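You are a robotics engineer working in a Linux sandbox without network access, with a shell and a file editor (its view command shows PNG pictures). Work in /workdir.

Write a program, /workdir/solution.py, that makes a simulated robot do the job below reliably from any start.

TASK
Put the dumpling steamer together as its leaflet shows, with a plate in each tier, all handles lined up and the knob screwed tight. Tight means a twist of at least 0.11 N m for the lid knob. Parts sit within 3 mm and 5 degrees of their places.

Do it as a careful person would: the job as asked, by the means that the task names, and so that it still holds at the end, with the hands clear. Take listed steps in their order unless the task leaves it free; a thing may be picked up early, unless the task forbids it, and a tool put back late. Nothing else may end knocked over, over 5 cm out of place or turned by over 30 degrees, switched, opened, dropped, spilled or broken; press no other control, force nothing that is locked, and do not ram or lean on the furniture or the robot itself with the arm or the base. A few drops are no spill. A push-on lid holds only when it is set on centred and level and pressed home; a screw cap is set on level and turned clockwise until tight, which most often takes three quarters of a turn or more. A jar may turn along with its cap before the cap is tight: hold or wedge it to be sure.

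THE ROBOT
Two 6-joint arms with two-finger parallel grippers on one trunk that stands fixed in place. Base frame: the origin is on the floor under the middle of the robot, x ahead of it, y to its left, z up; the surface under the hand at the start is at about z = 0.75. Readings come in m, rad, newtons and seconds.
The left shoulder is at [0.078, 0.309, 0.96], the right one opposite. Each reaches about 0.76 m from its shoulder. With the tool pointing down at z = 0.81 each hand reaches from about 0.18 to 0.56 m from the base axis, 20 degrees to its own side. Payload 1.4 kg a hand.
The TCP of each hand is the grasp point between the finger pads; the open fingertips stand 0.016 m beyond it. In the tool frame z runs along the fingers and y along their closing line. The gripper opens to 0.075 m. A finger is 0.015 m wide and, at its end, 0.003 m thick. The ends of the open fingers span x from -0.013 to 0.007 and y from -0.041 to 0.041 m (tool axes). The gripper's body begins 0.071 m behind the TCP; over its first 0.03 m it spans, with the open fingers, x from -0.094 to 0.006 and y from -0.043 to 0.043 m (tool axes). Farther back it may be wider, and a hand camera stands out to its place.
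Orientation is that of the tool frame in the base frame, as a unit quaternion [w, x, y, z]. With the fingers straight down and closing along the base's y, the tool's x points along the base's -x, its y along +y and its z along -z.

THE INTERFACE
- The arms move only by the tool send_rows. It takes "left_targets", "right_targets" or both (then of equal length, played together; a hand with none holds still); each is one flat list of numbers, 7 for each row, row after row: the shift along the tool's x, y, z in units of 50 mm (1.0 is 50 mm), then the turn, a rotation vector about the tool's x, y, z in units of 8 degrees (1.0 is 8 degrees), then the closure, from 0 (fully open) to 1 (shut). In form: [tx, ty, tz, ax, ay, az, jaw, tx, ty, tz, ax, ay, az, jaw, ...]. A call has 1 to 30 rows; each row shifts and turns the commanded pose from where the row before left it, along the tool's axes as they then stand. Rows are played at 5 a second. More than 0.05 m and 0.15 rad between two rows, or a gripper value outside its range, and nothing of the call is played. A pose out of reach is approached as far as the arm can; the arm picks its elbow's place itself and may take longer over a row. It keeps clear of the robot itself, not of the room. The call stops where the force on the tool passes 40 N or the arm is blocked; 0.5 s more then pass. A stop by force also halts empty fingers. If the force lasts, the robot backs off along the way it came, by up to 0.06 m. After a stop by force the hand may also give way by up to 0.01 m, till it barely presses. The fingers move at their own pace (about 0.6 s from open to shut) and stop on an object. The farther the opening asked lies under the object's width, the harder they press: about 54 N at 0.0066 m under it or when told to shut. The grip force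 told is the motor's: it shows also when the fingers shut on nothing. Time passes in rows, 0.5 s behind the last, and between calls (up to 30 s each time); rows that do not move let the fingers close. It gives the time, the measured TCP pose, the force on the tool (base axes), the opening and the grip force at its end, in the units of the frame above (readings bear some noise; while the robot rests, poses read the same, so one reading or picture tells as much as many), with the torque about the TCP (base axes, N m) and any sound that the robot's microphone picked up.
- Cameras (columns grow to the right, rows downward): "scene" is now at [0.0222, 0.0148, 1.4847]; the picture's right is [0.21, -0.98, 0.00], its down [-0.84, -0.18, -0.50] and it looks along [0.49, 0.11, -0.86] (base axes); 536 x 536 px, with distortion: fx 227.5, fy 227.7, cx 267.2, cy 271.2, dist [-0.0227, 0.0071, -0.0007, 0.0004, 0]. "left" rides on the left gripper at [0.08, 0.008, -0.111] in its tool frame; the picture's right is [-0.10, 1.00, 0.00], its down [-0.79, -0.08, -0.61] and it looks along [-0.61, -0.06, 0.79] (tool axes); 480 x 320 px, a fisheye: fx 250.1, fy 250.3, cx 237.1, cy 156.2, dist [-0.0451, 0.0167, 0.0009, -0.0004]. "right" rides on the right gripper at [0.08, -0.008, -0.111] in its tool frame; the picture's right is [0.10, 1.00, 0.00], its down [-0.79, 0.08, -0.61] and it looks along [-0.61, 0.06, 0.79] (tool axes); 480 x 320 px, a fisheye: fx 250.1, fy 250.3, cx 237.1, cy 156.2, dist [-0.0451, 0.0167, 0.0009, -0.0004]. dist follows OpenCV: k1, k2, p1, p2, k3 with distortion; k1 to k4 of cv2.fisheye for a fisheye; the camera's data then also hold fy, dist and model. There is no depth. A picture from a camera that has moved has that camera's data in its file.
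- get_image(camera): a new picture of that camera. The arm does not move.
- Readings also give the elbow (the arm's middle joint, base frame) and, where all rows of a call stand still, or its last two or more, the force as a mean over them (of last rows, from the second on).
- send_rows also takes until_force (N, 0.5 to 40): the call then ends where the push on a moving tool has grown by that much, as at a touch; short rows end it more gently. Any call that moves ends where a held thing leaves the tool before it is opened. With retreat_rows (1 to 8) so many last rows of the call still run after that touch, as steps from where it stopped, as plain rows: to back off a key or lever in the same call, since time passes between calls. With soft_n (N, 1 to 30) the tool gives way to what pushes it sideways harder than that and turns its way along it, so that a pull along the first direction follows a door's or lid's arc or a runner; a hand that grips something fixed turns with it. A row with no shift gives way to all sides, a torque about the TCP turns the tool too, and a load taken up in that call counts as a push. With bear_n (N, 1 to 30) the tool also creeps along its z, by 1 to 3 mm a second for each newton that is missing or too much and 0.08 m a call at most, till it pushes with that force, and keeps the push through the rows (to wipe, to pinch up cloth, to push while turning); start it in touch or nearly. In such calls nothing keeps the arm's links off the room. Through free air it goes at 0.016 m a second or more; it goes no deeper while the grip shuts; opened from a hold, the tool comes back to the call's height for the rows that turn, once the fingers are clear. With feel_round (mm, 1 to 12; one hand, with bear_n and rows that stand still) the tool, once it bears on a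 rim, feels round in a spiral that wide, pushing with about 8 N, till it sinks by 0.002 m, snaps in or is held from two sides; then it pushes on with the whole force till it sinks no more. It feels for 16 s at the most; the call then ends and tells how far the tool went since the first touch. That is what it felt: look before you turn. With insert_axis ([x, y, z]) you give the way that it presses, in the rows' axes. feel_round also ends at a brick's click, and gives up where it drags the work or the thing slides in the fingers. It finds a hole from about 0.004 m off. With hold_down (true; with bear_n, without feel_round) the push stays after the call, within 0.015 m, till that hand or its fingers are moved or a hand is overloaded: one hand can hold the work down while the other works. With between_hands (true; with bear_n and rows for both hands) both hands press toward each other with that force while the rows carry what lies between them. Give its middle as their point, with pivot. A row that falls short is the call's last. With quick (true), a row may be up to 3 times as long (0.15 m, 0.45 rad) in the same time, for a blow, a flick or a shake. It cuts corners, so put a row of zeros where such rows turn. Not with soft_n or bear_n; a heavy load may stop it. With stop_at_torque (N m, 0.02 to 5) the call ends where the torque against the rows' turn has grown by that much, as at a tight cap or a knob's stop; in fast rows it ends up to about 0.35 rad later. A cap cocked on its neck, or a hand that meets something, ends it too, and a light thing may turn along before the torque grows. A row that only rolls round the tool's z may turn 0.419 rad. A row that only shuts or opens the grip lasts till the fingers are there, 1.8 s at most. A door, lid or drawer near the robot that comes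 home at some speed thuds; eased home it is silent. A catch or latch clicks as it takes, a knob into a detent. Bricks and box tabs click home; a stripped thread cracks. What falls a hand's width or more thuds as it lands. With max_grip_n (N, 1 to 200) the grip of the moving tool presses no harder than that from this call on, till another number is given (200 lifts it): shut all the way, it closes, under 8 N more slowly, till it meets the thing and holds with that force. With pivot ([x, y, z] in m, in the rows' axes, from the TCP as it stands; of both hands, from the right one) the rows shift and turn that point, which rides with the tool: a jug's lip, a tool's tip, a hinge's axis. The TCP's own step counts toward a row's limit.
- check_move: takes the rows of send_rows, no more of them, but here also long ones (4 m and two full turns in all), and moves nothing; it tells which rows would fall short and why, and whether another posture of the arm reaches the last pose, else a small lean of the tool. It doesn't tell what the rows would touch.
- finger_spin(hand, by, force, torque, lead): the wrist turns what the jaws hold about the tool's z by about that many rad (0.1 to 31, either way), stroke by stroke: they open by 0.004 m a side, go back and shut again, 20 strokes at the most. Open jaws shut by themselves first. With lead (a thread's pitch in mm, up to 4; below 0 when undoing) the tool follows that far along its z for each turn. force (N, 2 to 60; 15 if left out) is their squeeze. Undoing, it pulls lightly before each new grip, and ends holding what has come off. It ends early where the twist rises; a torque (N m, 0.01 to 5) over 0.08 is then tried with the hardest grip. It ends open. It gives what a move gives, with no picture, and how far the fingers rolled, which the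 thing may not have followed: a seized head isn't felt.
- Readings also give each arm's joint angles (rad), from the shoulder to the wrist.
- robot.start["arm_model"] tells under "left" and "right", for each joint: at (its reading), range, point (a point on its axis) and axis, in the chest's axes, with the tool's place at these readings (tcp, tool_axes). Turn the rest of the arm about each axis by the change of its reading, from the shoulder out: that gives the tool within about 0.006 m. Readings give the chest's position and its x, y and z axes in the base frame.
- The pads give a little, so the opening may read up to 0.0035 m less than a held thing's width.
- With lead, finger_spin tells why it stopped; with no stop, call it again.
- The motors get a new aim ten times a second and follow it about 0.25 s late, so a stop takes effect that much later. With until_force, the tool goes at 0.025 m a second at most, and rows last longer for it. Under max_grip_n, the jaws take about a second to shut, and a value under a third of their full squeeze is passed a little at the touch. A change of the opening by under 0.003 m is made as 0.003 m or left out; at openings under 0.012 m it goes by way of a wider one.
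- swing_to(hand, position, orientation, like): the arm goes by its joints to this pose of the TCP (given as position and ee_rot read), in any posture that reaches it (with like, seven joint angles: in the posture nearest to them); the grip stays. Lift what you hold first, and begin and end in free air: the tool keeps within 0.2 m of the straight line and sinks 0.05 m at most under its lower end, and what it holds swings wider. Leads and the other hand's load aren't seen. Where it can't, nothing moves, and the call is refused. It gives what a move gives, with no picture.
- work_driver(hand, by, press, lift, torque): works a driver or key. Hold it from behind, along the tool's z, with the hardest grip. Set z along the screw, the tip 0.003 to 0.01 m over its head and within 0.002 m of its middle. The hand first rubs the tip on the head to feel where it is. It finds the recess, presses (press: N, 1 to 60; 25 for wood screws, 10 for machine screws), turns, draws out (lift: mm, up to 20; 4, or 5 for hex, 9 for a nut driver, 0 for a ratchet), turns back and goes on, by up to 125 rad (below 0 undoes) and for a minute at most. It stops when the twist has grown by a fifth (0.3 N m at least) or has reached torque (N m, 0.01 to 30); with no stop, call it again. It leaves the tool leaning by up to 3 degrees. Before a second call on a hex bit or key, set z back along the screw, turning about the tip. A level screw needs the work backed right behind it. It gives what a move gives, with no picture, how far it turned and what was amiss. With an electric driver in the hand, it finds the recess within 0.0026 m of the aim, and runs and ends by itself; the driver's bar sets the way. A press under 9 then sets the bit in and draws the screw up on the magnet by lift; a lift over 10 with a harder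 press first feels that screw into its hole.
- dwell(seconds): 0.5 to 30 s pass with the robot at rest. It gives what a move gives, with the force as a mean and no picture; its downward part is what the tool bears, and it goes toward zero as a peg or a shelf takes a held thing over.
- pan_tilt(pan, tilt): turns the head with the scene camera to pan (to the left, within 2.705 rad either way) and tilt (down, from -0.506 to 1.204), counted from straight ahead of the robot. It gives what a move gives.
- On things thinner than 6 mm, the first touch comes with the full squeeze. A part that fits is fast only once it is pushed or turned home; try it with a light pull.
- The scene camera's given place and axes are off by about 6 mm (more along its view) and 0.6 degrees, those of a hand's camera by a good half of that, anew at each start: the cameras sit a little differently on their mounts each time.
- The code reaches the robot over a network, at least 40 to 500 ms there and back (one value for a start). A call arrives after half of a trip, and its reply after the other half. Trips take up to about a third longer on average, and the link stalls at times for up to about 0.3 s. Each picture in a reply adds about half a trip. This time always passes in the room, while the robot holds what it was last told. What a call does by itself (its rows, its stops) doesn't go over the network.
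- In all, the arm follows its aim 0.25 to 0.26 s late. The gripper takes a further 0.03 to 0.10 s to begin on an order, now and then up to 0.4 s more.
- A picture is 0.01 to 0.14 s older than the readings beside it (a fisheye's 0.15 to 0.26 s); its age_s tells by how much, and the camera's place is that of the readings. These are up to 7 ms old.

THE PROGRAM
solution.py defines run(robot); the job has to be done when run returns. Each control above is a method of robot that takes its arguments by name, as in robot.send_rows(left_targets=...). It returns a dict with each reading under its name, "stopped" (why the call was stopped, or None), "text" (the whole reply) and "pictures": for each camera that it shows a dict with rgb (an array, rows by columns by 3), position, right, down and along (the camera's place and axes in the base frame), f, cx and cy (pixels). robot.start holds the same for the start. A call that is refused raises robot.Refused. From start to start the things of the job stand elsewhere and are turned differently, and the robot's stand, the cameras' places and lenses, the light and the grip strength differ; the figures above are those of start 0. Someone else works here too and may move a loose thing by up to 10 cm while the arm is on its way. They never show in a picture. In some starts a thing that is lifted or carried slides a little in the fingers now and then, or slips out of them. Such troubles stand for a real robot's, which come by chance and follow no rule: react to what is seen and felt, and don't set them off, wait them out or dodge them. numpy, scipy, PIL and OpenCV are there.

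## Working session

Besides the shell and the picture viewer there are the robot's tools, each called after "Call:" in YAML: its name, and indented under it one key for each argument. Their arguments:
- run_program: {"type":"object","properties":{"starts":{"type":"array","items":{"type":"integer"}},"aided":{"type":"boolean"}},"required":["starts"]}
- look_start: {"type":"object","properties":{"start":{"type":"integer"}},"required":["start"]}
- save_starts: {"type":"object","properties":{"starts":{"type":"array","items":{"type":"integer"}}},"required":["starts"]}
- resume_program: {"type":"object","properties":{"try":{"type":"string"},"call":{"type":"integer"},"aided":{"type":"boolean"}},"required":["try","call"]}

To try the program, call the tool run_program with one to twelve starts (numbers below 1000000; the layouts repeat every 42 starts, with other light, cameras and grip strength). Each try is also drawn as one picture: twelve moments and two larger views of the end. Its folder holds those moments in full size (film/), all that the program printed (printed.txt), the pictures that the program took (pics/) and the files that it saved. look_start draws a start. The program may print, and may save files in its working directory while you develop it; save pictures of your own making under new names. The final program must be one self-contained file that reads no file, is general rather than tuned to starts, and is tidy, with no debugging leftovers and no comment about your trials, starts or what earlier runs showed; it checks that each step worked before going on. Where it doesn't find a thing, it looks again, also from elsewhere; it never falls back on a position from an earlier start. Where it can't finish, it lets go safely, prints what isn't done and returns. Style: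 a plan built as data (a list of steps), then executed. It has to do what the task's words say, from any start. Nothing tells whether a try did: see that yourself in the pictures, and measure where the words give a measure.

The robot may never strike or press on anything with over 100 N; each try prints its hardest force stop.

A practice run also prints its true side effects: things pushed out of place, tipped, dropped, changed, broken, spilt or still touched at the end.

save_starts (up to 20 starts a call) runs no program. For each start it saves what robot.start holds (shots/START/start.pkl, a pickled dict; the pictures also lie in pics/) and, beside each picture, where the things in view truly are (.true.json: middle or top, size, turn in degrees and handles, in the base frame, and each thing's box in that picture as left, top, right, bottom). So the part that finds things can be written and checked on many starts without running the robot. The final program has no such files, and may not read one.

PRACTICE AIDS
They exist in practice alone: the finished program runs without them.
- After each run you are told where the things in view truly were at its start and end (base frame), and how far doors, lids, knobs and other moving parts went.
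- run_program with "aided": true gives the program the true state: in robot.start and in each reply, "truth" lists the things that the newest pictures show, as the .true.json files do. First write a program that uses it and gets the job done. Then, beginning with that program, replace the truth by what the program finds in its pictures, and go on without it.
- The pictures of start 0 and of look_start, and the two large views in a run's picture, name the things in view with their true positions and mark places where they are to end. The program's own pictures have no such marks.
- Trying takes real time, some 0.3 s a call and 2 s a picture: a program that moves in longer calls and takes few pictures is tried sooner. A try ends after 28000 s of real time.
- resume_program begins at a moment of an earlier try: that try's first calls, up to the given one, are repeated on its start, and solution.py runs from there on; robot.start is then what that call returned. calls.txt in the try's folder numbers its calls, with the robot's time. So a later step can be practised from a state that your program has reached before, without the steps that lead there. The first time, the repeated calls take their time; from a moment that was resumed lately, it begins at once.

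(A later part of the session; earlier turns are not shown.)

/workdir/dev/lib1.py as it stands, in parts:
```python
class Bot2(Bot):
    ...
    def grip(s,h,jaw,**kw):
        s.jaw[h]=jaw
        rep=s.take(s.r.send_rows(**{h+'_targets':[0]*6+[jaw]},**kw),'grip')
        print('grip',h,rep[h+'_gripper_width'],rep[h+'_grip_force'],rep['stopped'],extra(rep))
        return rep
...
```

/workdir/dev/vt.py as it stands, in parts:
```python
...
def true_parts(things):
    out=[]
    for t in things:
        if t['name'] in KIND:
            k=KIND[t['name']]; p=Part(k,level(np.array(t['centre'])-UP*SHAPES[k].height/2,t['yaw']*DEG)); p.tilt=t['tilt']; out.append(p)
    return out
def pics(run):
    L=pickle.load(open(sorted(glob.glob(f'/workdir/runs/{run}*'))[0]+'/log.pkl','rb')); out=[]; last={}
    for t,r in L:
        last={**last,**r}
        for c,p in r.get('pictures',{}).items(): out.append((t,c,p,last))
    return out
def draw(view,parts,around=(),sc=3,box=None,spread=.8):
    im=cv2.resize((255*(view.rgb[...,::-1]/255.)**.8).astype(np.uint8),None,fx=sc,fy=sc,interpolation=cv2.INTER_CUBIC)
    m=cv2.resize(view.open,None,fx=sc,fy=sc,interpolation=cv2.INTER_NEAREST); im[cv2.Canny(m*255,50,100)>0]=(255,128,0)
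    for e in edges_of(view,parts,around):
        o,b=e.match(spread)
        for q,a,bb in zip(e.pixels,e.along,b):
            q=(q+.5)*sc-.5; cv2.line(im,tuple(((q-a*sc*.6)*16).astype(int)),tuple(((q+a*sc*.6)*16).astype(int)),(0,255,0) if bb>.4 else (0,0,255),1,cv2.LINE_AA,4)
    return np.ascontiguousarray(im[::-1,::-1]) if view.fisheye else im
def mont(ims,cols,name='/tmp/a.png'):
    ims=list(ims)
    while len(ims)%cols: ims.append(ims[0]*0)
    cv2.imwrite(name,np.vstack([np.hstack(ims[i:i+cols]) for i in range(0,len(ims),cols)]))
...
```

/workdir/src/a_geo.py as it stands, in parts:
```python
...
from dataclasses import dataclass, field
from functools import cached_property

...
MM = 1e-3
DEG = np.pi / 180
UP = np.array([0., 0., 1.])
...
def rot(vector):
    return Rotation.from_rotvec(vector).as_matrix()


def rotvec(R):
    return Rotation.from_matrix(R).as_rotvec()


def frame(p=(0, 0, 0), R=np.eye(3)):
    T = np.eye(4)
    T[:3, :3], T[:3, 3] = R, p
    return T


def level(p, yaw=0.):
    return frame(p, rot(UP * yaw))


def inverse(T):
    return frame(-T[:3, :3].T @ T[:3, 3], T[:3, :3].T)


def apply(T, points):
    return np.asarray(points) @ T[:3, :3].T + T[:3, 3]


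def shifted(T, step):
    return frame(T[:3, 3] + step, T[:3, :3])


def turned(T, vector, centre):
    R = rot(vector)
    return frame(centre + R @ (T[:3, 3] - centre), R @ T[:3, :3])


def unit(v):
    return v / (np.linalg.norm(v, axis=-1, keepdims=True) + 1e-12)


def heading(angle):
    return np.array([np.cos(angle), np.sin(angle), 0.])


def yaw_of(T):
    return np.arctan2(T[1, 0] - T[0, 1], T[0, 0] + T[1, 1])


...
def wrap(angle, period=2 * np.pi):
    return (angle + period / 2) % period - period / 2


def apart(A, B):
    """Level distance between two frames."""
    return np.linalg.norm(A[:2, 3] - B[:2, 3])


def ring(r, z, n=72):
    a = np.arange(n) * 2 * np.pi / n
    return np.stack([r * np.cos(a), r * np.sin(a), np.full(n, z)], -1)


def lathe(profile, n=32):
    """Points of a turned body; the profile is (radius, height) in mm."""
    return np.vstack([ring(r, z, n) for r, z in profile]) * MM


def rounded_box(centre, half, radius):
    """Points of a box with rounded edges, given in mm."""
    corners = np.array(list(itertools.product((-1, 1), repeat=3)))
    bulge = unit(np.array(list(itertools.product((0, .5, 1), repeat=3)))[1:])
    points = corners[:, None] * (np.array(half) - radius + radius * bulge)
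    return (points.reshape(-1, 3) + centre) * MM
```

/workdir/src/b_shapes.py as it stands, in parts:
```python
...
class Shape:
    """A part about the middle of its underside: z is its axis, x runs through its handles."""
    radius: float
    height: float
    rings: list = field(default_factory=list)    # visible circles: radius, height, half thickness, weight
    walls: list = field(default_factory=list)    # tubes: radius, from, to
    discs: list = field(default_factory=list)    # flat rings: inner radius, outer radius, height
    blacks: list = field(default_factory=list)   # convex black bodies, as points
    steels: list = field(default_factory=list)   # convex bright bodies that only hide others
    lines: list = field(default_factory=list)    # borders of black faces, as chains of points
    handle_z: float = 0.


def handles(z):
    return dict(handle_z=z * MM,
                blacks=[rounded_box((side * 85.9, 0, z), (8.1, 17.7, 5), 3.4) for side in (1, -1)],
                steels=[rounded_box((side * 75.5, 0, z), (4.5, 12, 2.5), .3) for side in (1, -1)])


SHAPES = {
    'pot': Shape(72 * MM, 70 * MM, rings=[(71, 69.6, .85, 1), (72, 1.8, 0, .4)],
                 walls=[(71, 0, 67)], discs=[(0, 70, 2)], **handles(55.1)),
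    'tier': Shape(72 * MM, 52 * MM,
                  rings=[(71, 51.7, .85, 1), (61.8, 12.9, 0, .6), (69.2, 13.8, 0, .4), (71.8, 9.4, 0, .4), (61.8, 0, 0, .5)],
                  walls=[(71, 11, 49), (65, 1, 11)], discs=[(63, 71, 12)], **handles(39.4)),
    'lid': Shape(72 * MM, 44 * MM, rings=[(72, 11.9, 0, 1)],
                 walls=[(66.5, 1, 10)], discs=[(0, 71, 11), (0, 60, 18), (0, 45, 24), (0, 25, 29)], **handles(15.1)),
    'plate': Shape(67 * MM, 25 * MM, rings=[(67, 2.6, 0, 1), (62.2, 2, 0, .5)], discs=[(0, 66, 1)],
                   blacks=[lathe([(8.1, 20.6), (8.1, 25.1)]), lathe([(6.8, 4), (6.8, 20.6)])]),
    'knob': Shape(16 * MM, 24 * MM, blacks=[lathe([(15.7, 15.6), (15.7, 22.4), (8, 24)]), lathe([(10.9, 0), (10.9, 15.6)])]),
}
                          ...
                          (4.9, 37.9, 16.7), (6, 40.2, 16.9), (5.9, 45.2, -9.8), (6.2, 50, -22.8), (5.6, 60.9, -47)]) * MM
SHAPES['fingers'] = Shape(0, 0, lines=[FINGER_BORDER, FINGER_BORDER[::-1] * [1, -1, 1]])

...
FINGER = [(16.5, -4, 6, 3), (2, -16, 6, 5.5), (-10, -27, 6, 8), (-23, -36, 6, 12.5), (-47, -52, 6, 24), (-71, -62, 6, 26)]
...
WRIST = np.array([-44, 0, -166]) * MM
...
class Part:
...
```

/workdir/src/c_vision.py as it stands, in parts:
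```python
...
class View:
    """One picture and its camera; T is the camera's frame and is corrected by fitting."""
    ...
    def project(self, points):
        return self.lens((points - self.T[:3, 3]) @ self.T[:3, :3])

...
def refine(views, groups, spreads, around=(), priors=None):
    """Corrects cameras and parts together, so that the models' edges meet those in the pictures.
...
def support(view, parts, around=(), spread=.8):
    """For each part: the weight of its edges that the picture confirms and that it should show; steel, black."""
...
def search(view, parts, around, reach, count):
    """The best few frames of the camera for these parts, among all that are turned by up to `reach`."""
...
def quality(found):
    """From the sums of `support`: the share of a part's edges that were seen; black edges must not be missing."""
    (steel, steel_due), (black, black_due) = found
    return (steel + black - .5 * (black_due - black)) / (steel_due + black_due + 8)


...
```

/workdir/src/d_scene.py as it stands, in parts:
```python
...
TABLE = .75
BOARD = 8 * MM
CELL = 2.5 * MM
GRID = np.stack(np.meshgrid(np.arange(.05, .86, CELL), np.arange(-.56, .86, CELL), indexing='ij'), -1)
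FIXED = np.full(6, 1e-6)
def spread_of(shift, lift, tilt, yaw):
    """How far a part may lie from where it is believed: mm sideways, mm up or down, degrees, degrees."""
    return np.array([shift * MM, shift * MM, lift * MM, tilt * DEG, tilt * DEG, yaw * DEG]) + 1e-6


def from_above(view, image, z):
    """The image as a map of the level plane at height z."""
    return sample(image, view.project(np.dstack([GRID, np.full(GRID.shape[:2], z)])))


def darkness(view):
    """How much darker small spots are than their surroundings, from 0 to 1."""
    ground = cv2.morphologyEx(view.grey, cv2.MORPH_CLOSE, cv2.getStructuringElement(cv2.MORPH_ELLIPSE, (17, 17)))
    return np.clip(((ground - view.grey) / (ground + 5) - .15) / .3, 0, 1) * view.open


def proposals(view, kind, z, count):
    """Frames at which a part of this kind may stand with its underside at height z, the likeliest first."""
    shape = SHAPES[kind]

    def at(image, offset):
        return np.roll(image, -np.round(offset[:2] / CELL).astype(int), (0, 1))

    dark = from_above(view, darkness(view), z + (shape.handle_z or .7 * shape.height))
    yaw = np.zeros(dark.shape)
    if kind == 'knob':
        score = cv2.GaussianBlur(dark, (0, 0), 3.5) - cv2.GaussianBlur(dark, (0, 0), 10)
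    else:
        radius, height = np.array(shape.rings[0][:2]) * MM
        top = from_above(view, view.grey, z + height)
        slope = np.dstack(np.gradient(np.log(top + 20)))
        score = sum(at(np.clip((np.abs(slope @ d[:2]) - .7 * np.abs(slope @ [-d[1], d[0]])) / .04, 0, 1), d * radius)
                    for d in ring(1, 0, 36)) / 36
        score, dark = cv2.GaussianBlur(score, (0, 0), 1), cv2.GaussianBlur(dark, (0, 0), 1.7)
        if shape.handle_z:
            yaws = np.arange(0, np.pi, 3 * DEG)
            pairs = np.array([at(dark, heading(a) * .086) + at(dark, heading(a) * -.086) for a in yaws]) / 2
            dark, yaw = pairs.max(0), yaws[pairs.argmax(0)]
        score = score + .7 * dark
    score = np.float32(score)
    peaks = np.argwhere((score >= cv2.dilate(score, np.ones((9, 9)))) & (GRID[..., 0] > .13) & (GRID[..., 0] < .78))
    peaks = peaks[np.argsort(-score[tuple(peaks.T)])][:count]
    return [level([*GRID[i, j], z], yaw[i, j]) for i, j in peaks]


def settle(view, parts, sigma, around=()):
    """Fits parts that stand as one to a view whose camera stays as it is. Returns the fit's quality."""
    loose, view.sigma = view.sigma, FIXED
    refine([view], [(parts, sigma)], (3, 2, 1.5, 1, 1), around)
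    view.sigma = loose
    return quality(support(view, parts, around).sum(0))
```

```bash
cd /workdir; cat > /tmp/t9.py <<'E'
exec(open('/workdir/dev/vt.py').read())
t,c,p,r=pics('012_start20')[-1]; v=View(p); A=true_parts(r['truth']); out=[]
for T in proposals(v,'tier',TABLE+.005,16):
    a=Part('tier',T); y=yaw_of(T)/DEG; q=settle(v,[a],spread_of(8,3,3,8)); print(T[:2,3],round(y),round(q,2)); out.append(a)
a=Part('tier',A[3].T); print(A[3].p,A[3].tilt,settle(v,[a],spread_of(8,3,3,8)),a.p)
im=draw(v,[a],sc=6); u=v.project(a.p)*6; d=cv2.resize(darkness(v)*255,None,fx=6,fy=6).astype(np.uint8)
mont([cv2.getRectSubPix(i,(500,500),tuple(map(float,u))) for i in (im,cv2.cvtColor(d,8))],2)
E
python3 /tmp/t9.py
```

```text
[0.25 0.34] 117 0.53
[0.36 0.11] 78 0.48
[0.46 0.78] 57 0.34
[0.24 0.6 ] 126 0.49
[0.5  0.78] 51 0.32
[0.53 0.78] 51 0.28
[0.55 0.78] 129 0.28
[0.46 0.52] 105 0.38
[0.48 0.78] 51 0.28
[0.41 0.78] 126 0.25
[0.58 0.78] 60 0.3
[ 0.45 -0.5 ] 132 0.1
[0.37 0.72] 150 0.26
[0.4  0.75] 147 0.24
[0.53 0.75] 45 0.23
[0.46 0.75] 126 0.29
[0.51 0.31 0.76] 6 0.42333977332906364 [0.5  0.31 0.76]
```

View /tmp/a.png

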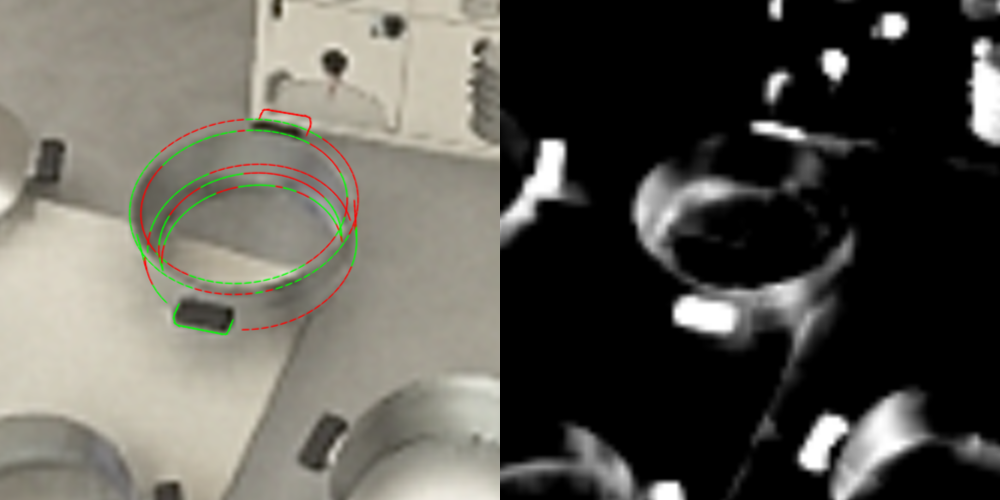

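```bash
cd /workdir; python3 - <<'E'
s=open('src/d_scene.py').read()
i=s.index("def darkness(")
s=s[:i]+'''def darkness(view):
    """How much darker small spots are than their surroundings, from 0 to 1."""
    ground = cv2.morphologyEx(view.grey, cv2.MORPH_CLOSE, cv2.getStructuringElement(cv2.MORPH_ELLIPSE, (21, 21)))
    return np.clip(((ground - view.grey) / (ground + 5) - .2) / .3, 0, 1) * view.open


def colourless(view):
    """A map of where the view shows nothing coloured: the kit, its boards and the table are all grey."""
    colour = np.log(from_above(view, cv2.GaussianBlur(np.float32(view.rgb), (0, 0), 2), TABLE) + 10)
    colour -= colour.mean(2, keepdims=True)
    return np.linalg.norm(colour - np.median(colour, (0, 1)), axis=2) < .16


def proposals(view, kind, z, count):
    """Frames at which a part of this kind may stand with its underside at height z, the likeliest first."""
    shape = SHAPES[kind]

    def at(image, offset):
        return np.roll(image, -np.round(offset[:2] / CELL).astype(int), (0, 1))

    dark = from_above(view, darkness(view), z + (shape.handle_z or .7 * shape.height))
    yaw = np.zeros(dark.shape)
    if kind == 'knob':
        dark = cv2.GaussianBlur(dark, (0, 0), 1.5)
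        score = cv2.GaussianBlur(dark, (0, 0), 3.5) - np.mean([at(dark, d) for d in ring(.03, 0, 16)], 0)
    else:
        radius, height = np.array(shape.rings[0][:2]) * MM
        slope = np.dstack(np.gradient(np.log(from_above(view, view.grey, z + height) + 20)))
        score = 0
        for d in ring(1, 0, 36):
            edge = np.clip((np.abs(slope @ d[:2]) - .7 * np.abs(slope @ [-d[1], d[0]])) / .04, 0, 1)
            edge = cv2.GaussianBlur(edge, (0, 0), 1.3) - .6 * cv2.blur(edge, (15, 15))
            score = score + at(edge, d * radius) / 24
        dark = cv2.GaussianBlur(dark, (0, 0), 1.7)
        if shape.handle_z:
            yaws = np.arange(0, 2 * np.pi, 4 * DEG)
            pairs = np.array([.65 * at(dark, heading(a) * .086) + .35 * at(dark, heading(a) * -.086) for a in yaws])
            dark, yaw = pairs.max(0) - .7 * pairs.mean(0), yaws[pairs.argmax(0)]
        score = score + .7 * dark
    score = np.float32(score * colourless(view))
    peaks = np.argwhere((score >= cv2.dilate(score, np.ones((15, 15)))) & (score > .1)
                        & (GRID[..., 0] > .13) & (GRID[..., 0] < .78))
    peaks = peaks[np.argsort(-score[tuple(peaks.T)])][:count]
    return [level([*GRID[i, j], z], yaw[i, j]) for i, j in peaks]


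def settle(view, parts, sigma, around=()):
    """Fits parts that stand as one to a view whose camera stays as it is. Returns the fit's quality."""
    loose, view.sigma = view.sigma, FIXED
    refine([view], [(parts, sigma)], (3, 2, 1.5, 1, 1), around)
    view.sigma = loose
    return quality(support(view, parts, around).sum(0))


def candidates(view, kind, around=(), heights=(TABLE + BOARD / 2,)):
    """(quality, part) for the places where this kind of part may lie, level or leaning; the best first."""
    found = []
    for T in (T for z in heights for T in proposals(view, kind, z, 9)):
        fits = []
        for lean in [np.zeros(3), *ring(6 * DEG, 0, 4)][:1 if kind == 'pot' else 5]:
            part = Part(kind, turned(T, lean, T[:3, 3] + UP * part_middle(kind)))
            fits.append((settle(view, [part], spread_of(8, 3, 2.5, 8), around) - .03 * lean.any(), part))
            if fits[0][0] < .2:
                break
        found.append(max(fits, key=lambda fit: fit[0]))
    return sorted(found, key=lambda fit: -fit[0])


def part_middle(kind):
    return SHAPES[kind].height * .75


def best_set(options, wanted, gap=.11):
    """One candidate for each wanted kind, none overlapping another, with the highest quality in all."""
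    least = .38
    choices = []
    for kind in sorted(set(wanted)):
        good = [fit for fit in options[kind] if fit[0] > least][:wanted.count(kind) + 3]
        choices.append([c for n in range(wanted.count(kind) + 1) for c in itertools.combinations(good, n)])
    sets = [()]
    for choice in choices:
        sets = [have + more for have in sets for more in choice
                if all(a is b or apart(a[1].T, b[1].T) > gap for a in have + more for b in more)]
    return [part for _, part in max(sets, key=lambda fits: sum(q - least for q, _ in fits))]


def knob_places(view, around):
    """Black spots of the knob's size that belong to none of the parts around, the likeliest first."""
    taken = [apply(part.T, body.mean(0)) for part in around for body in part.shape.blacks]
    taken = view.project(np.array(taken).reshape(-1, 3))
    return [Part('knob', T) for T in proposals(view, 'knob', TABLE + BOARD / 2, 30) if T[0, 3] < .72
            and np.linalg.norm(taken - view.project(T[:3, 3] + UP * .017), axis=1).min(initial=99) > 6]
'''
open('src/d_scene.py','w').write(s)
E
cat > /tmp/t8.py <<'E'
exec(open('/workdir/dev/vt.py').read())
import time
W=['pot']+['tier']*3+['lid']+['plate']*3
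def test(tag,v,A):
    t0=time.time(); O={k:candidates(v,k) for k in set(W)}; P=best_set(O,W); K=knob_places(v,P); out=[]
    for a in A:
        b=min([x for x in P+K[:1] if x.kind==a.kind],key=lambda x:apart(x.T,a.T),default=None)
        if b is None or apart(a.T,b.T)>.04: out.append('MISS '+a.kind+str(a.p[:2]))
        elif a.shape.handle_z and abs(wrap(yaw_of(a.T)-yaw_of(b.T),np.pi))>5*DEG: out.append('YAW '+a.kind)
    q=[q for k in O for q,p in O[k] if p in P]; junk=[q for k in O for q,p in O[k] if min(apart(p.T,a.T) for a in A)>.1]
    print(tag,round(time.time()-t0,1),len(P),len(K),'minq',round(min(q),2),'junk',round(max(junk,default=0),2),out)
for s in (1,6,13,15,20,21,23,27,28,34,36,37):
    t,c,p,r=pics(f'012_start{s}')[-1]; test(s,View(p),true_parts(r['truth']))
for i in range(0,40,3):
    s=pickle.load(open(f'/workdir/shots/{i}/start.pkl','rb')); test(f'shot{i}',View(s['pictures']['scene']),true_parts(json.load(open(glob.glob(f'/workdir/shots/{i}/pics/*scene.true.json')[0]))['things']))
E
python3 /tmp/t8.py
```

```text
1 2.6 8 17 minq 0.44 junk 0.28 []
6 3.1 8 20 minq 0.47 junk 0.33 []
13 3.0 8 16 minq 0.47 junk 0.39 ['MISS knob[0.53 0.08]']
15 3.0 8 18 minq 0.47 junk 0.3 []
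20 2.5 8 19 minq 0.46 junk 0.41 []
21 2.8 8 14 minq 0.5 junk 0.3 ['MISS knob[ 0.21 -0.1 ]']
23 2.7 8 16 minq 0.43 junk 0.28 []
27 2.5 8 18 minq 0.46 junk 0.23 []
28 2.4 8 15 minq 0.5 junk 0.38 ['MISS knob[0.28 0.04]']
34 2.4 8 16 minq 0.45 junk 0.24 []
36 2.9 8 18 minq 0.46 junk 0.27 []
37 2.7 8 18 minq 0.46 junk 0.23 []
shot0 2.8 7 22 minq 0.42 junk 0.32 ['MISS lid[0.5  0.59]', 'MISS knob[ 0.49 -0.27]']
shot3 2.7 7 23 minq 0.44 junk 0.34 ['MISS lid[0.54 0.58]']
shot6 3.0 7 24 minq 0.41 junk 0.37 ['MISS tier[0.45 0.56]', 'YAW lid', 'MISS knob[ 0.55 -0.35]']
shot9 2.5 7 19 minq 0.42 junk 0.24 ['MISS lid[0.56 0.59]', 'MISS knob[ 0.59 -0.25]']
shot12 2.6 6 21 minq 0.53 junk 0.28 ['MISS tier[0.28 0.59]', 'MISS lid[0.47 0.59]']
shot15 2.8 5 25 minq 0.4 junk 0.32 ['MISS plate[ 0.63 -0.28]', 'MISS tier[0.41 0.58]', 'MISS plate[ 0.42 -0.29]', 'YAW lid', 'MISS knob[0.35 0.11]']
shot18 2.7 7 18 minq 0.42 junk 0.2 ['MISS lid[0.54 0.65]']
shot21 2.9 8 18 minq 0.49 junk 0.3 []
shot24 2.4 6 21 minq 0.4 junk 0.26 ['MISS tier[0.36 0.67]', 'MISS plate[ 0.4  -0.32]', 'MISS lid[0.58 0.62]', 'MISS knob[ 0.6  -0.23]']
shot27 2.4 5 26 minq 0.41 junk 0.26 ['MISS pot[0.36 0.09]', 'MISS tier[0.24 0.34]', 'MISS tier[0.44 0.34]', 'MISS lid[0.43 0.57]']
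shot30 2.7 8 21 minq 0.43 junk 0.34 ['YAW tier', 'MISS knob[ 0.56 -0.25]']
shot33 3.0 5 22 minq 0.45 junk 0.32 ['MISS tier[0.27 0.53]', 'MISS plate[ 0.23 -0.35]', 'MISS lid[0.43 0.53]']
shot36 2.6 7 21 minq 0.4 junk 0.24 ['MISS lid[0.58 0.58]', 'MISS knob[ 0.51 -0.22]']
shot39 2.7 7 22 minq 0.44 junk 0.34 ['MISS tier[0.27 0.58]']
```

```bash
cd /workdir; python3 - <<'E'
s=open('src/d_scene.py').read()
s=s.replace("""        dark = cv2.GaussianBlur(dark, (0, 0), 1.5)
        score = cv2.GaussianBlur(dark, (0, 0), 3.5) - np.mean([at(dark, d) for d in ring(.03, 0, 16)], 0)
""","""        shade = np.log(from_above(view, view.grey, z + .7 * shape.height) + 5)
        inside = np.max([at(shade, d) for d in np.vstack([ring(.009, 0, 8), ring(.004, 0, 4)])], 0)
        score = np.percentile([at(shade, d) for d in ring(.026, 0, 16)], 25, 0) - inside
        score = score * (cv2.blur(dark, (5, 5)) > .3)
""")
open('src/d_scene.py','w').write(s)
E
cat > /tmp/t10.py <<'E'
exec(open('/workdir/dev/vt.py').read().replace("    score = np.float32(score * colourless(view))","    score = np.float32(score * colourless(view))"))
import re
exec(re.search(r"def proposals.*?\n\n\n",open('/workdir/src/d_scene.py').read(),re.S).group(0).replace("    peaks = np.argwhere","    globals()['SC']=score\n    peaks = np.argwhere"))
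def test(tag,v,A):
    k=[a for a in A if a.kind=='knob'][0]; K=knob_places(v,[])
    print(tag,[(round(float(SC[int(round((a.p[0]-.05)/CELL)),int(round((a.p[1]+.56)/CELL))]),2),'*' if apart(a.T,k.T)<.03 else min(A,key=lambda x:apart(x.T,a.T)).kind if min(apart(x.T,a.T) for x in A)<.11 else a.p[:2].round(2).tolist()) for a in K[:4]])
for s in (1,6,13,15,20,21,23,27,28,34,36,37):
    t,c,p,r=pics(f'012_start{s}')[-1]; test(s,View(p),true_parts(r['truth']))
E
python3 /tmp/t10.py
```

```text
1 [(0.71, '*'), (0.65, [0.22, -0.27]), (0.63, [0.16, -0.47]), (0.58, [0.17, 0.47])]
6 [(0.61, '*'), (0.57, [0.17, 0.48]), (0.56, [0.16, -0.48]), (0.54, [0.35, -0.55])]
13 [(0.78, '*'), (0.5, 'tier'), (0.38, [0.34, -0.54]), (0.34, [0.18, 0.7])]
15 [(0.77, '*'), (0.49, [0.17, 0.48]), (0.32, [0.18, 0.67]), (0.29, [0.34, -0.54])]
20 [(0.59, '*'), (0.53, [0.15, 0.47]), (0.33, 'pot'), (0.32, 'lid')]
21 [(0.62, '*'), (0.52, [0.37, 0.85]), (0.4, [0.17, 0.47]), (0.34, [0.18, 0.67])]
23 [(0.69, '*'), (0.5, [0.17, 0.47]), (0.49, [0.17, 0.65]), (0.49, [0.35, -0.54])]
27 [(0.75, [0.33, 0.84]), (0.69, '*'), (0.56, [0.17, 0.66]), (0.43, [0.17, -0.47])]
28 [(0.77, '*'), (0.76, [0.31, 0.84]), (0.57, [0.34, -0.55]), (0.37, [0.15, 0.48])]
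34 [(0.86, '*'), (0.57, [0.36, 0.85]), (0.35, [0.18, 0.48]), (0.35, [0.18, 0.68])]
36 [(1.1, '*'), (0.55, [0.16, 0.46]), (0.51, [0.32, 0.83]), (0.48, [0.16, 0.63])]
37 [(0.78, [0.33, 0.83]), (0.74, '*'), (0.41, [0.17, 0.62]), (0.41, [0.18, 0.46])]
```

```bash
cd /workdir; df -h . | tail -1; python3 - <<'E'
s=open('src/b_shapes.py').read()
s=s.replace("    rings: list = field","    solid: list                                  # rings that it fills: inner and outer radius, from, to\n    rings: list = field")
s=s.replace("Shape(72 * MM, 70 * MM, rings=","Shape(72 * MM, 70 * MM, [(69, 72, 0, 70), (0, 72, 0, 3)],\n                 rings=")
s=s.replace("Shape(72 * MM, 52 * MM,\n","Shape(72 * MM, 52 * MM, [(69, 72, 10, 52), (61, 68, 0, 13)],\n")
s=s.replace("Shape(72 * MM, 44 * MM, rings=","Shape(72 * MM, 44 * MM, [(0, 72, 10, 17), (0, 68, 0, 10), (0, 62, 0, 23), (0, 48, 0, 28), (0, 30, 0, 32), (0, 3, 0, 44)],\n                 rings=")
s=s.replace("Shape(67 * MM, 25 * MM, rings=","Shape(67 * MM, 25 * MM, [(0, 67, 0, 3), (0, 8, 0, 25)],\n                   rings=")
s=s.replace("Shape(16 * MM, 24 * MM, blacks=","Shape(16 * MM, 24 * MM, [(0, 16, 15, 24), (0, 11, 0, 15)],\n                  blacks=")
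s=s.replace("Shape(0, 0, lines","Shape(0, 0, [], lines")
s=s.replace("""    handle_z: float = 0.
""","""    handle_z: float = 0.

    @cached_property
    def surface(self):
        points = [lathe([(outer, low), (outer, high)], 24 if outer > 20 else 8) for _, outer, low, high in self.solid]
        if self.handle_z:
            points += [rounded_box((side * 86, 0, self.handle_z / MM), (8, 18, 5), 0)[::26] for side in (1, -1)]
        return np.vstack(points)

    def distance(self, points):
        \"\"\"How far points in the part's frame lie outside it; below zero they lie within.\"\"\"
        x, y, z = np.moveaxis(points / MM, -1, 0)
        r = np.hypot(x, y)
        boxes = [(np.maximum(inner - r, r - outer) if inner else r - outer, np.maximum(low - z, z - high))
                 for inner, outer, low, high in self.solid]
        if self.handle_z:
            boxes.append((np.abs(np.abs(x) - 83) - 11, np.abs(y) - 18, np.abs(z - self.handle_z / MM) - 5))
        return np.min([np.linalg.norm(np.maximum(box, 0), axis=0) + np.minimum(np.max(box, 0), 0) for box in boxes], 0) * MM
""")
open('src/b_shapes.py','w').write(s)
s=open('src/a_geo.py').read()
s=s.replace("""def apply(T, points):
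    return np.asarray(points) @ T[:3, :3].T + T[:3, 3]
""","""def apply(T, points):
    \"\"\"Points carried by a frame, or by each of several frames.\"\"\"
    return np.asarray(points) @ np.swapaxes(T[..., :3, :3], -1, -2) + (T[:3, 3] if T.ndim == 2 else T[..., None, :3, 3])
""")
s=s.replace("""def shifted(T, step):
    return frame(T[:3, 3] + step, T[:3, :3])
""","""def shifted(T, step):
    T = T.copy()
    T[..., :3, 3] += step
    return T
""")
s=s.replace("""def unit(v):""","""def between(A, B, shares):
    \"\"\"Frames on the straight way from A to B.\"\"\"
    shares = np.asarray(shares, float)[:, None]
    T = np.tile(A, (len(shares), 1, 1))
    T[:, :3, :3] = rot(shares * rotvec(B[:3, :3] @ A[:3, :3].T)) @ A[:3, :3]
    return shifted(T, shares * (B - A)[:3, 3])


def gap(A, B):
    \"\"\"The distance and the angle between two frames.\"\"\"
    return np.linalg.norm((B - A)[:3, 3]), np.arccos(np.clip(((A[:3, :3] * B[:3, :3]).sum() - 1) / 2, -1, 1))


def unit(v):""")
open('src/a_geo.py','w').write(s)
E
cat > src/e_arm.py <<'E'


# ---------------------------------------------------------------- reach and room of an arm

SIGN = {'left': 1, 'right': -1}
JOINT_LOW = np.array([-2.58, -1.535, .035, -1.535, .035, -2.059])
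JOINT_HIGH = np.array([3.02, 2.059, 3.054, 1.535, 3.106, 2.059])
DOWN = np.diag([-1., 1., -1.])
WALL_Y = -.48


def tool(p, yaw, tilt):
    """A tool frame whose fingers point down, leaning by `tilt` toward the heading `yaw`, and close level."""
    return frame(p, rot(UP * yaw) @ rot([0, -tilt, 0]) @ DOWN)


def posture(side, T):
    """For tool frames: the least room (rad) that any joint has left, and points along the forearm."""
    sign, R = SIGN[side], T[..., :3, :3]
    base = np.array([.06, .3 * sign, .96])
    wrist = T[..., :3, 3] + R @ WRIST - base
    swing = np.arctan2(wrist[..., 1], wrist[..., 0])
    out = np.stack([np.cos(swing), np.sin(swing), 0 * swing], -1)
    axes = np.stack([out, np.cross(UP, out), 0 * out + UP], -2) @ R @ DOWN
    pitch = np.arctan2(axes[..., 0, 2], axes[..., 2, 2])
    ahead = np.hypot(wrist[..., 0], wrist[..., 1]) - .02 + .074 * np.sin(pitch)
    above = wrist[..., 2] + .074 * np.cos(pitch)
    upper, lower = .264, np.hypot(.245, .06)
    stretch = (ahead ** 2 + above ** 2 - upper ** 2 - lower ** 2) / (2 * upper * lower)
    bend = np.arccos(np.clip(stretch, -1, 1))
    shoulder = np.arctan2(ahead, above) - np.arctan2(lower * np.sin(bend), upper + lower * np.cos(bend))
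    elbow = bend + np.arctan2(.06, .245)
    angles = np.stack([-sign * swing, shoulder, elbow, pitch - shoulder - elbow + np.pi,
                       np.pi / 2 - sign * np.arcsin(np.clip(axes[..., 1, 2], -1, 1)),
                       sign * np.arctan2(axes[..., 1, 0], axes[..., 1, 1])], -1)
    room = np.minimum(np.minimum(angles - JOINT_LOW, JOINT_HIGH - angles).min(-1), (bend - .3) / 2 + np.minimum(1 - stretch, 0))
    at_elbow = out * (.02 + upper * np.sin(shoulder))[..., None] + UP * (upper * np.cos(shoulder))[..., None]
    at_wrist = out * (.02 + ahead)[..., None] + UP * above[..., None]
    return room, base + np.stack([at_elbow + (at_wrist - at_elbow) * share for share in (0, .25, .5, .75, 1)], -2)


@lru_cache
def hand_balls(opening_mm):
    """The hand as balls in the tool's frame: x, y, z, radius."""
    sections = np.array(FINGER)[::-1]
    balls = [(x, 0 + y, -86, 20) for x in (-78, -44, -10) for y in (-28, 28)]
    balls += [(-44, 0, -125, 38), (-44, 0, -166, 42), (80, 0, -111, 24), (92, 0, -127, 20), (40, 0, -115, 14)]
    for z in (16.5, 12, 7, 2, -4, -10, -17, -24, -35, -47, -59, -71):
        x0, x1, thick = (np.interp(z, sections[:, 0], sections[:, i]) for i in (1, 2, 3))
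        balls += [(x, side * (opening_mm / 2 + y), z, 0)
                  for side in (1, -1) for x in np.linspace(x0, x1, 3) for y in (0, thick)]
    return np.array(balls) * MM


def clearance(side, frames, opening, parts, load=None, floor=TABLE + BOARD, balls=None):
    """For each tool frame: how far hand, forearm and load stay from the parts, the table, the wall and given balls."""
    own = hand_balls(round(opening / MM))
    if load is not None:
        own = np.vstack([own, np.c_[load, np.zeros(len(load))]])
    points = np.concatenate([apply(frames, own[:, :3]), posture(side, frames)[1]], 1)
    radii = np.r_[own[:, 3], [.045] * 5]
    room = np.minimum(points[..., 2] - floor, points[..., 1] - WALL_Y) - radii
    for part in parts:
        near = np.linalg.norm(points - part.p - UP * .03, axis=-1) - radii < .14
        if near.any():
            distance = part.shape.distance(apply(inverse(part.T), points[near])) - np.broadcast_to(radii, near.shape)[near]
            room[near] = np.minimum(room[near], distance)
    if balls is not None:
        room = np.minimum(room, (np.linalg.norm(points[:, :, None] - balls[:, :3], axis=-1) - balls[:, 3]).min(-1) - radii)
    return room.min(1)


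def sweep(way, step=.012, turn=5 * DEG):
    """Frames close together along a way of frames."""
    out = [way[0][None]]
    for A, B in zip(way, way[1:]):
        n = int(np.max(np.divide(gap(A, B), (step, turn)))) + 1
        out.append(between(A, B, np.arange(1, n + 1) / n))
    return np.concatenate(out)


def route(side, start, goal, room_at, wanted=.02):
    """The shortest of many tried ways from start to goal that is in reach and keeps clear, or None."""
    ends = np.array([start, goal])
    reach, (room_start, room_goal) = min(.04, posture(side, ends)[0].min() - .02), room_at(ends)
    random = np.random.default_rng(0)
    tries = [(np.array([0, 0, up]), np.array([0, 0, up + rise]), 0, 1)
             for rise in [(start - goal)[2, 3]] for up in max(0, -rise) + np.arange(0, .16, .02)]
    for size in np.linspace(.02, .2, 250):
        a, b = random.normal(0, size / 2, (2, 3)) + UP * size / 2
        tries.append((a, b, *np.sort(random.choice([0, 0, .3, .7, 1, 1], 2))))
    ways = []
    for a, b, *shares in tries:
        vias = between(start, goal, shares)
        vias[:, :3, 3] = start[:3, 3] + a, goal[:3, 3] + b
        way = np.array([start, *vias, goal])
        ways.append((np.linalg.norm(np.diff(way[:, :3, 3], axis=0), axis=1).sum() + vias[:, 2, 3].max(), way))
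    for way in [ends] + [way for _, way in sorted(ways, key=lambda way: way[0])]:
        if posture(side, way)[0].min() < reach:
            continue
        frames = sweep(way)
        if posture(side, frames)[0].min() < reach:
            continue
        from_start, from_goal = (np.linalg.norm(frames[:, :3, 3] - T[:3, 3], axis=1) for T in ends)
        least = np.minimum(wanted, np.minimum(room_start + from_start / 4, room_goal + from_goal / 4) - 2 * MM)
        if all((room_at(frames[k::4]) >= least[k::4]).all() for k in range(min(4, len(frames)))):
            return list(way[1:])
    return None
E
sed -i 's/from functools import cached_property/from functools import cached_property, lru_cache/' src/a_geo.py
cat > src/g_plan.py <<'E'


# ---------------------------------------------------------------- choosing grips

SEAT = {'tier': 10 * MM, 'lid': 10 * MM, 'plate': 39 * MM, 'knob': 8 * MM}    # how deep each part sinks into its place
LEAN = {'tier': 6 * DEG, 'lid': 6 * DEG, 'plate': 9 * DEG, 'knob': 0}         # how it leans while it is brought in
WIDTH = {'tier': 3 * MM, 'lid': 5 * MM, 'plate': 14.5 * MM, 'knob': 31 * MM}  # between the fingers
OPENING = {'tier': 22 * MM, 'lid': 26 * MM, 'plate': 40 * MM, 'knob': 54 * MM}
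SQUEEZE = {'tier': 200, 'lid': 200, 'plate': 40, 'knob': 25}
FINGERTIPS = np.array([(-4, 0, 16.5), (6, 0, 16.5)]) * MM


@lru_cache
def grips(kind):
    """Tool frames in the part's frame, and a cost for each. A tier is held by its wall, the others by their middle."""
    tip_z = {'tier': 31, 'lid': 34, 'plate': 8, 'knob': 11.5}[kind] * MM
    frames, costs = [], []
    for yaw, tilt in itertools.product(np.arange(0, 360, 10) * DEG, np.arange(0, 46, 5) * DEG):
        T = tool((0, 0, 0), yaw, tilt)
        pad = apply(T, np.array([-1.5, 0, 9]) * MM)
        T[:3, 3] = -pad[0], -pad[1], tip_z - apply(T, FINGERTIPS)[:, 2].min()
        for side in (1, -1) if kind == 'tier' else (0,):
            frames.append(shifted(T, side * 70.5 * MM * heading(yaw + np.pi / 2)))
            costs.append(((tilt - 15 * DEG) / (25 * DEG)) ** 2)
    return np.array(frames), np.array(costs)


def back_off(T, height):
    """A tool frame raised by `height`, and drawn back half as far as its fingers lean."""
    return shifted(T, height * (UP - .5 * T[..., :3, 2] * [1, 1, 0]))


def strain(side, frames):
    """A cost for tool frames that grows toward the end of the arm's reach."""
    room = posture(side, frames)[0]
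    return np.where(room < .07, np.inf, (np.maximum(.35 - room, 0) / .18) ** 2)


def low_side(kind, grip):
    """The level direction, in the part's frame, of the edge that enters first: at the fingers or toward the wrist."""
    return unit((grip[..., :3, 3] if kind == 'tier' else grip[..., :3, 0] - grip[..., :3, 2]) * [1, 1, 0])


def leaning(kind, grip, share=1.):
    """The part's frame, tipped about its entering edge, in its level frame."""
    low = low_side(kind, grip)
    R = rot(np.cross(UP, low) * LEAN[kind] * share)
    T = np.tile(np.eye(4), R.shape[:-2] + (1, 1))
    T[..., :3, :3], T[..., :3, 3] = R, .068 * (low - (R @ low[..., None])[..., 0])
    return T


@dataclass
class Transfer:
    side: str
    part: Part
    grip: np.ndarray
    goal: np.ndarray
    final: bool
    cost: float


def pick_frames(T, grip):
    at = T @ grip
    return np.stack([at, back_off(at, .012), back_off(at, .025), back_off(at, .055), shifted(at, UP * .03)], -3)


def place_frames(kind, T, grip, final):
    at = T @ grip
    entry = shifted(T @ leaning(kind, grip) @ grip, UP * (SEAT[kind] + .015)) if final else shifted(at, UP * .03)
    return np.stack([at, back_off(at, .012), back_off(at, .025), back_off(at, .05), entry], -3)


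def has_room(side, kind, T, frames, others, margin):
    """Whether the open hand fits at these frames, beside the part at T and the others."""
    return (clearance(side, frames, OPENING[kind], others).min() > margin
            and clearance(side, frames, OPENING[kind], [Part(kind, T)], floor=0).min() > (5 * MM if kind == 'tier' else 0))


def transfers(part, goals, final, others, sides=tuple(SIGN), margin=5 * MM, limit=np.inf):
    """Ways to carry a part to one of these frames with one grip, the easiest first."""
    frames, costs = grips(part.kind)
    goals, found = np.array(goals), []
    for side in sides:
        cost = costs + strain(side, pick_frames(part.T, frames)).max(-1)
        index = np.flatnonzero(cost < limit)
        if len(index):
            at_goal = place_frames(part.kind, goals[:, None], frames[index], final)
            total = cost[index] + strain(side, at_goal).max(-1)
            total += .1 * np.linalg.norm(at_goal[..., 0, :3, 1] - (part.T @ frames[index])[:, :3, 1], axis=-1)
            found += [(total[g, i], side, index[i], g) for g, i in np.argwhere(total < limit)]
    fits = {}
    for cost, side, i, g in sorted(found)[:1500]:
        if (side, i) not in fits:
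            fits[side, i] = has_room(side, part.kind, part.T, pick_frames(part.T, frames[i]), others, margin)
        if fits[side, i] and has_room(side, part.kind, goals[g], place_frames(part.kind, goals[g], frames[i], final)[:4], others, margin):
            yield Transfer(side, part, frames[i], goals[g], final, cost)
E
sed -i "s/\[a-d\]_/[a-eg]_/" dev/vt.py
cat > /tmp/t11.py <<'E'
exec(open('/workdir/dev/vt.py').read())
import time
def layout(i): return true_parts(json.load(open(glob.glob(f'/workdir/shots/{i}/pics/*scene.true.json')[0]))['things'])
def desc(t):
    if t is None: return '   --   '
    return f"{t.side[0]}{np.degrees(np.arccos(-t.grip[2,2])):2.0f}:{t.cost:4.1f}"
for i in range(40):
    A=layout(i); P=[a for a in A if a.kind=='pot']
    if not P or len(A)<9: print(i,'incomplete'); continue
    pot=P[0]; A.remove(pot); S=[pot]; top=pot; out=[]; t0=time.time()
    for kind in ('tier','plate')*3+('lid','knob'):
        z=top.p[2]+top.shape.height-SEAT[kind]
        yaws=yaw_of(pot.T)+(np.array([0,np.pi]) if SHAPES[kind].handle_z else np.arange(36)*10*DEG)
        goals=[level([*pot.p[:2],z],y) for y in yaws]; C=[a for a in A if a.kind==kind]
        R=[next(transfers(a,goals,True,[x for x in A+S if x is not a],('left',) if kind=='knob' else tuple(SIGN),3*MM if kind in('knob','plate') else 5*MM),None) for a in C]
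        k=int(np.argmin([r.cost if r else 99 for r in R])); out.append(desc(R[k])); a=C[k]; A.remove(a); a.T=goals[0]; S.append(a)
        if kind!='plate': top=a
    print(f'{i:2d}',pot.p[:2],' '.join(out),round(time.time()-t0,1))
E
python3 /tmp/t11.py
```

```text
/dev/vda        252G  1.8G   80G   3% /
 0 [0.41 0.15] l15: 0.1 l15: 0.0 l15: 0.1 r35: 0.9 l15: 0.1 l35: 0.9 l25: 0.2    --    0.3
 1 [0.47 0.07] l15: 0.0 l20: 0.1 l15: 0.0 r35: 0.7 l20: 0.1 r40: 1.0 l30: 0.6    --    0.2
 2 [0.42 0.06] l15: 0.0 l20: 0.2 l15: 0.0 r25: 0.3 l20: 0.1 r30: 0.4 l25: 0.3    --    0.2
 3 [0.47 0.17] l15: 0.0 l20: 0.0 l15: 0.0 l45: 1.7 l20: 0.1 r45: 2.8 l30: 0.4 l35: 0.9 0.2
 4 [0.42 0.12] l15: 0.0 l15: 0.0 l15: 0.0 r35: 0.7 l15: 0.0 r35: 1.1 l25: 0.2    --    0.3
 5 [0.48 0.11] l15: 0.1 l20: 0.1 l15: 0.1 r40: 1.1 l20: 0.1 r45: 1.5 l30: 0.5    --    0.2
 6 [0.52 0.1 ] l15: 0.0 l25: 0.2 l20: 0.1 r45: 1.5 l25: 0.3 r45: 2.4 l40: 1.2    --    0.1
 7 [0.46 0.11] l15: 0.0 l20: 0.0 l15: 0.0 r35: 0.9 l20: 0.1 r40: 1.1 l45: 1.6 l30: 0.4 0.2
 8 [0.4  0.12] l15: 0.0 l20: 0.0 l15: 0.0 r30: 0.5 l15: 0.0 r35: 0.7 l20: 0.2    --    0.2
 9 [0.47 0.17] l15: 0.0 l15: 0.0 l15: 0.0 l45: 1.5 l20: 0.1 l45: 1.7 l35: 0.7    --    0.2
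10 [0.42 0.12] l15: 0.0 l15: 0.0 l15: 0.0 l30: 0.5 l15: 0.0 r40: 1.0 l25: 0.2    --    0.3
11 [0.46 0.17] l15: 0.0 l15: 0.0 l15: 0.0 l35: 0.9 l25: 0.3 l45: 1.7 l45: 2.4 l45: 2.1 0.2
12 [0.36 0.1 ] l15: 0.0 l15: 0.0 l15: 0.0 r25: 0.2 l15: 0.0 r30: 0.4 l25: 0.2 l45: 2.4 0.3
13 [0.37 0.1 ] l15: 0.1 l15: 0.0 l15: 0.1 r25: 0.2 l15: 0.1 r30: 0.4 l20: 0.1 l25: 0.2 0.3
14 [0.41 0.1 ] l15: 0.0 l15: 0.0 l15: 0.0 r30: 0.5 l15: 0.0 r35: 0.9 l35: 1.1 l45: 2.5 0.2
15 [0.53 0.17] l15: 0.0 l25: 0.2 l15: 0.1    --    l25: 0.2    --    l40: 1.1 l35: 0.7 0.2
16 [0.47 0.17] l15: 0.0 l20: 0.1 l15: 0.0 l45: 1.8 l20: 0.1 r45: 2.8 l30: 0.4    --    0.2
17 [0.47 0.12] l15: 0.0 l20: 0.0 l15: 0.0 r40: 1.1 l20: 0.1 r45: 1.5 l40: 1.3 l30: 0.4 0.2
18 [0.42 0.15] l15: 0.1 l15: 0.0 l15: 0.1 r40: 1.0 l15: 0.1 r40: 1.3 l40: 1.2 l25: 0.2 0.2
19 [0.47 0.17] l15: 0.0 l15: 0.0 l15: 0.0 r45: 1.8 l20: 0.1 r45: 2.8 l30: 0.4 l35: 1.0 0.2
20 [0.36 0.11] l15: 0.1 l15: 0.0 l15: 0.1 r25: 0.3 l15: 0.2 r30: 0.6 l20: 0.2 l25: 0.2 0.3
21 [0.4 0.1] l15: 0.1 l20: 0.0 l15: 0.1 r30: 0.4 l15: 0.1 r35: 0.7 l25: 0.2 l25: 0.2 0.3
22 [0.53 0.07] l20: 0.1 l30: 0.4 l25: 0.2 r40: 1.2 l30: 0.4 r45: 1.6 l40: 1.1    --    0.2
23 [0.47 0.17] l15: 0.0 l15: 0.0 l15: 0.0 l35: 0.7 l20: 0.1 r45: 2.8 l30: 0.4    --    0.3
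24 [0.46 0.16] l15: 0.0 l15: 0.0 l15: 0.0 r45: 1.5 l20: 0.2 l45: 2.4 l45: 1.5    --    0.2
25 [0.41 0.1 ] l15: 0.1 l20: 0.0 l15: 0.1 r30: 0.4 l20: 0.2 r35: 0.7 l35: 0.6    --    0.2
26 [0.47 0.17] l15: 0.0 l15: 0.0 l15: 0.0 l30: 0.6 l20: 0.1 r45: 2.8 l30: 0.4 l25: 0.3 0.3
27 [0.36 0.09] l15: 0.0 l15: 0.0 l15: 0.0 r25: 0.2 l15: 0.1 r25: 0.6 l20: 0.1    --    0.3
28 [0.42 0.12] l15: 0.0 l15: 0.0 l15: 0.0 r35: 0.7 l15: 0.1 r40: 1.1 l25: 0.3 l25: 0.2 0.3
29 [0.52 0.11] l15: 0.1 l25: 0.2 l20: 0.1 r45: 1.6 l25: 0.2 r45: 2.4 l35: 0.8    --    0.2
30 [0.41 0.14] l15: 0.0 l20: 0.1 l15: 0.0 r35: 0.8 l15: 0.0 r40: 1.1 l25: 0.2    --    0.2
31 [0.47 0.17] l15: 0.0 l15: 0.0 l15: 0.0 l40: 1.3 l20: 0.1 l45: 1.6 l45: 1.9    --    0.2
32 [0.42 0.12] l15: 0.0 l15: 0.0 l15: 0.0 l30: 0.5 l20: 0.1 r40: 1.0 l30: 0.4 l25: 0.6 0.3
33 [0.35 0.1 ] l15: 0.0 l15: 0.0 l15: 0.0 r25: 0.2 l15: 0.0 r25: 0.7 l20: 0.1    --    0.2
34 [0.42 0.16] l15: 0.0 l15: 0.0 l15: 0.0 l35: 0.7 l15: 0.0 r45: 1.5 l35: 0.8    --    0.2
35 [0.42 0.12] l15: 0.0 l15: 0.0 l15: 0.0 r35: 0.7 l15: 0.0 r40: 1.0 l25: 0.2    --    0.2
36 [0.53 0.17] l15: 0.0 l20: 0.0 l15: 0.1 l40: 1.1 l20: 0.2    --    l40: 1.1    --    0.2
37 [0.4  0.11] l15: 0.1 l15: 0.0 l15: 0.1 r30: 0.4 l15: 0.1 r35: 0.7 l25: 0.2 l35: 1.0 0.3
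38 [0.47 0.17] l15: 0.0 l15: 0.0 l15: 0.0 l40: 1.3 l20: 0.1 l45: 1.9 l30: 0.4    --    0.2
39 [0.37 0.16] l15: 0.0 l15: 0.0 l15: 0.0 r35: 0.7 l15: 0.0 r40: 1.0 l20: 0.1 l25: 0.2 0.3
```

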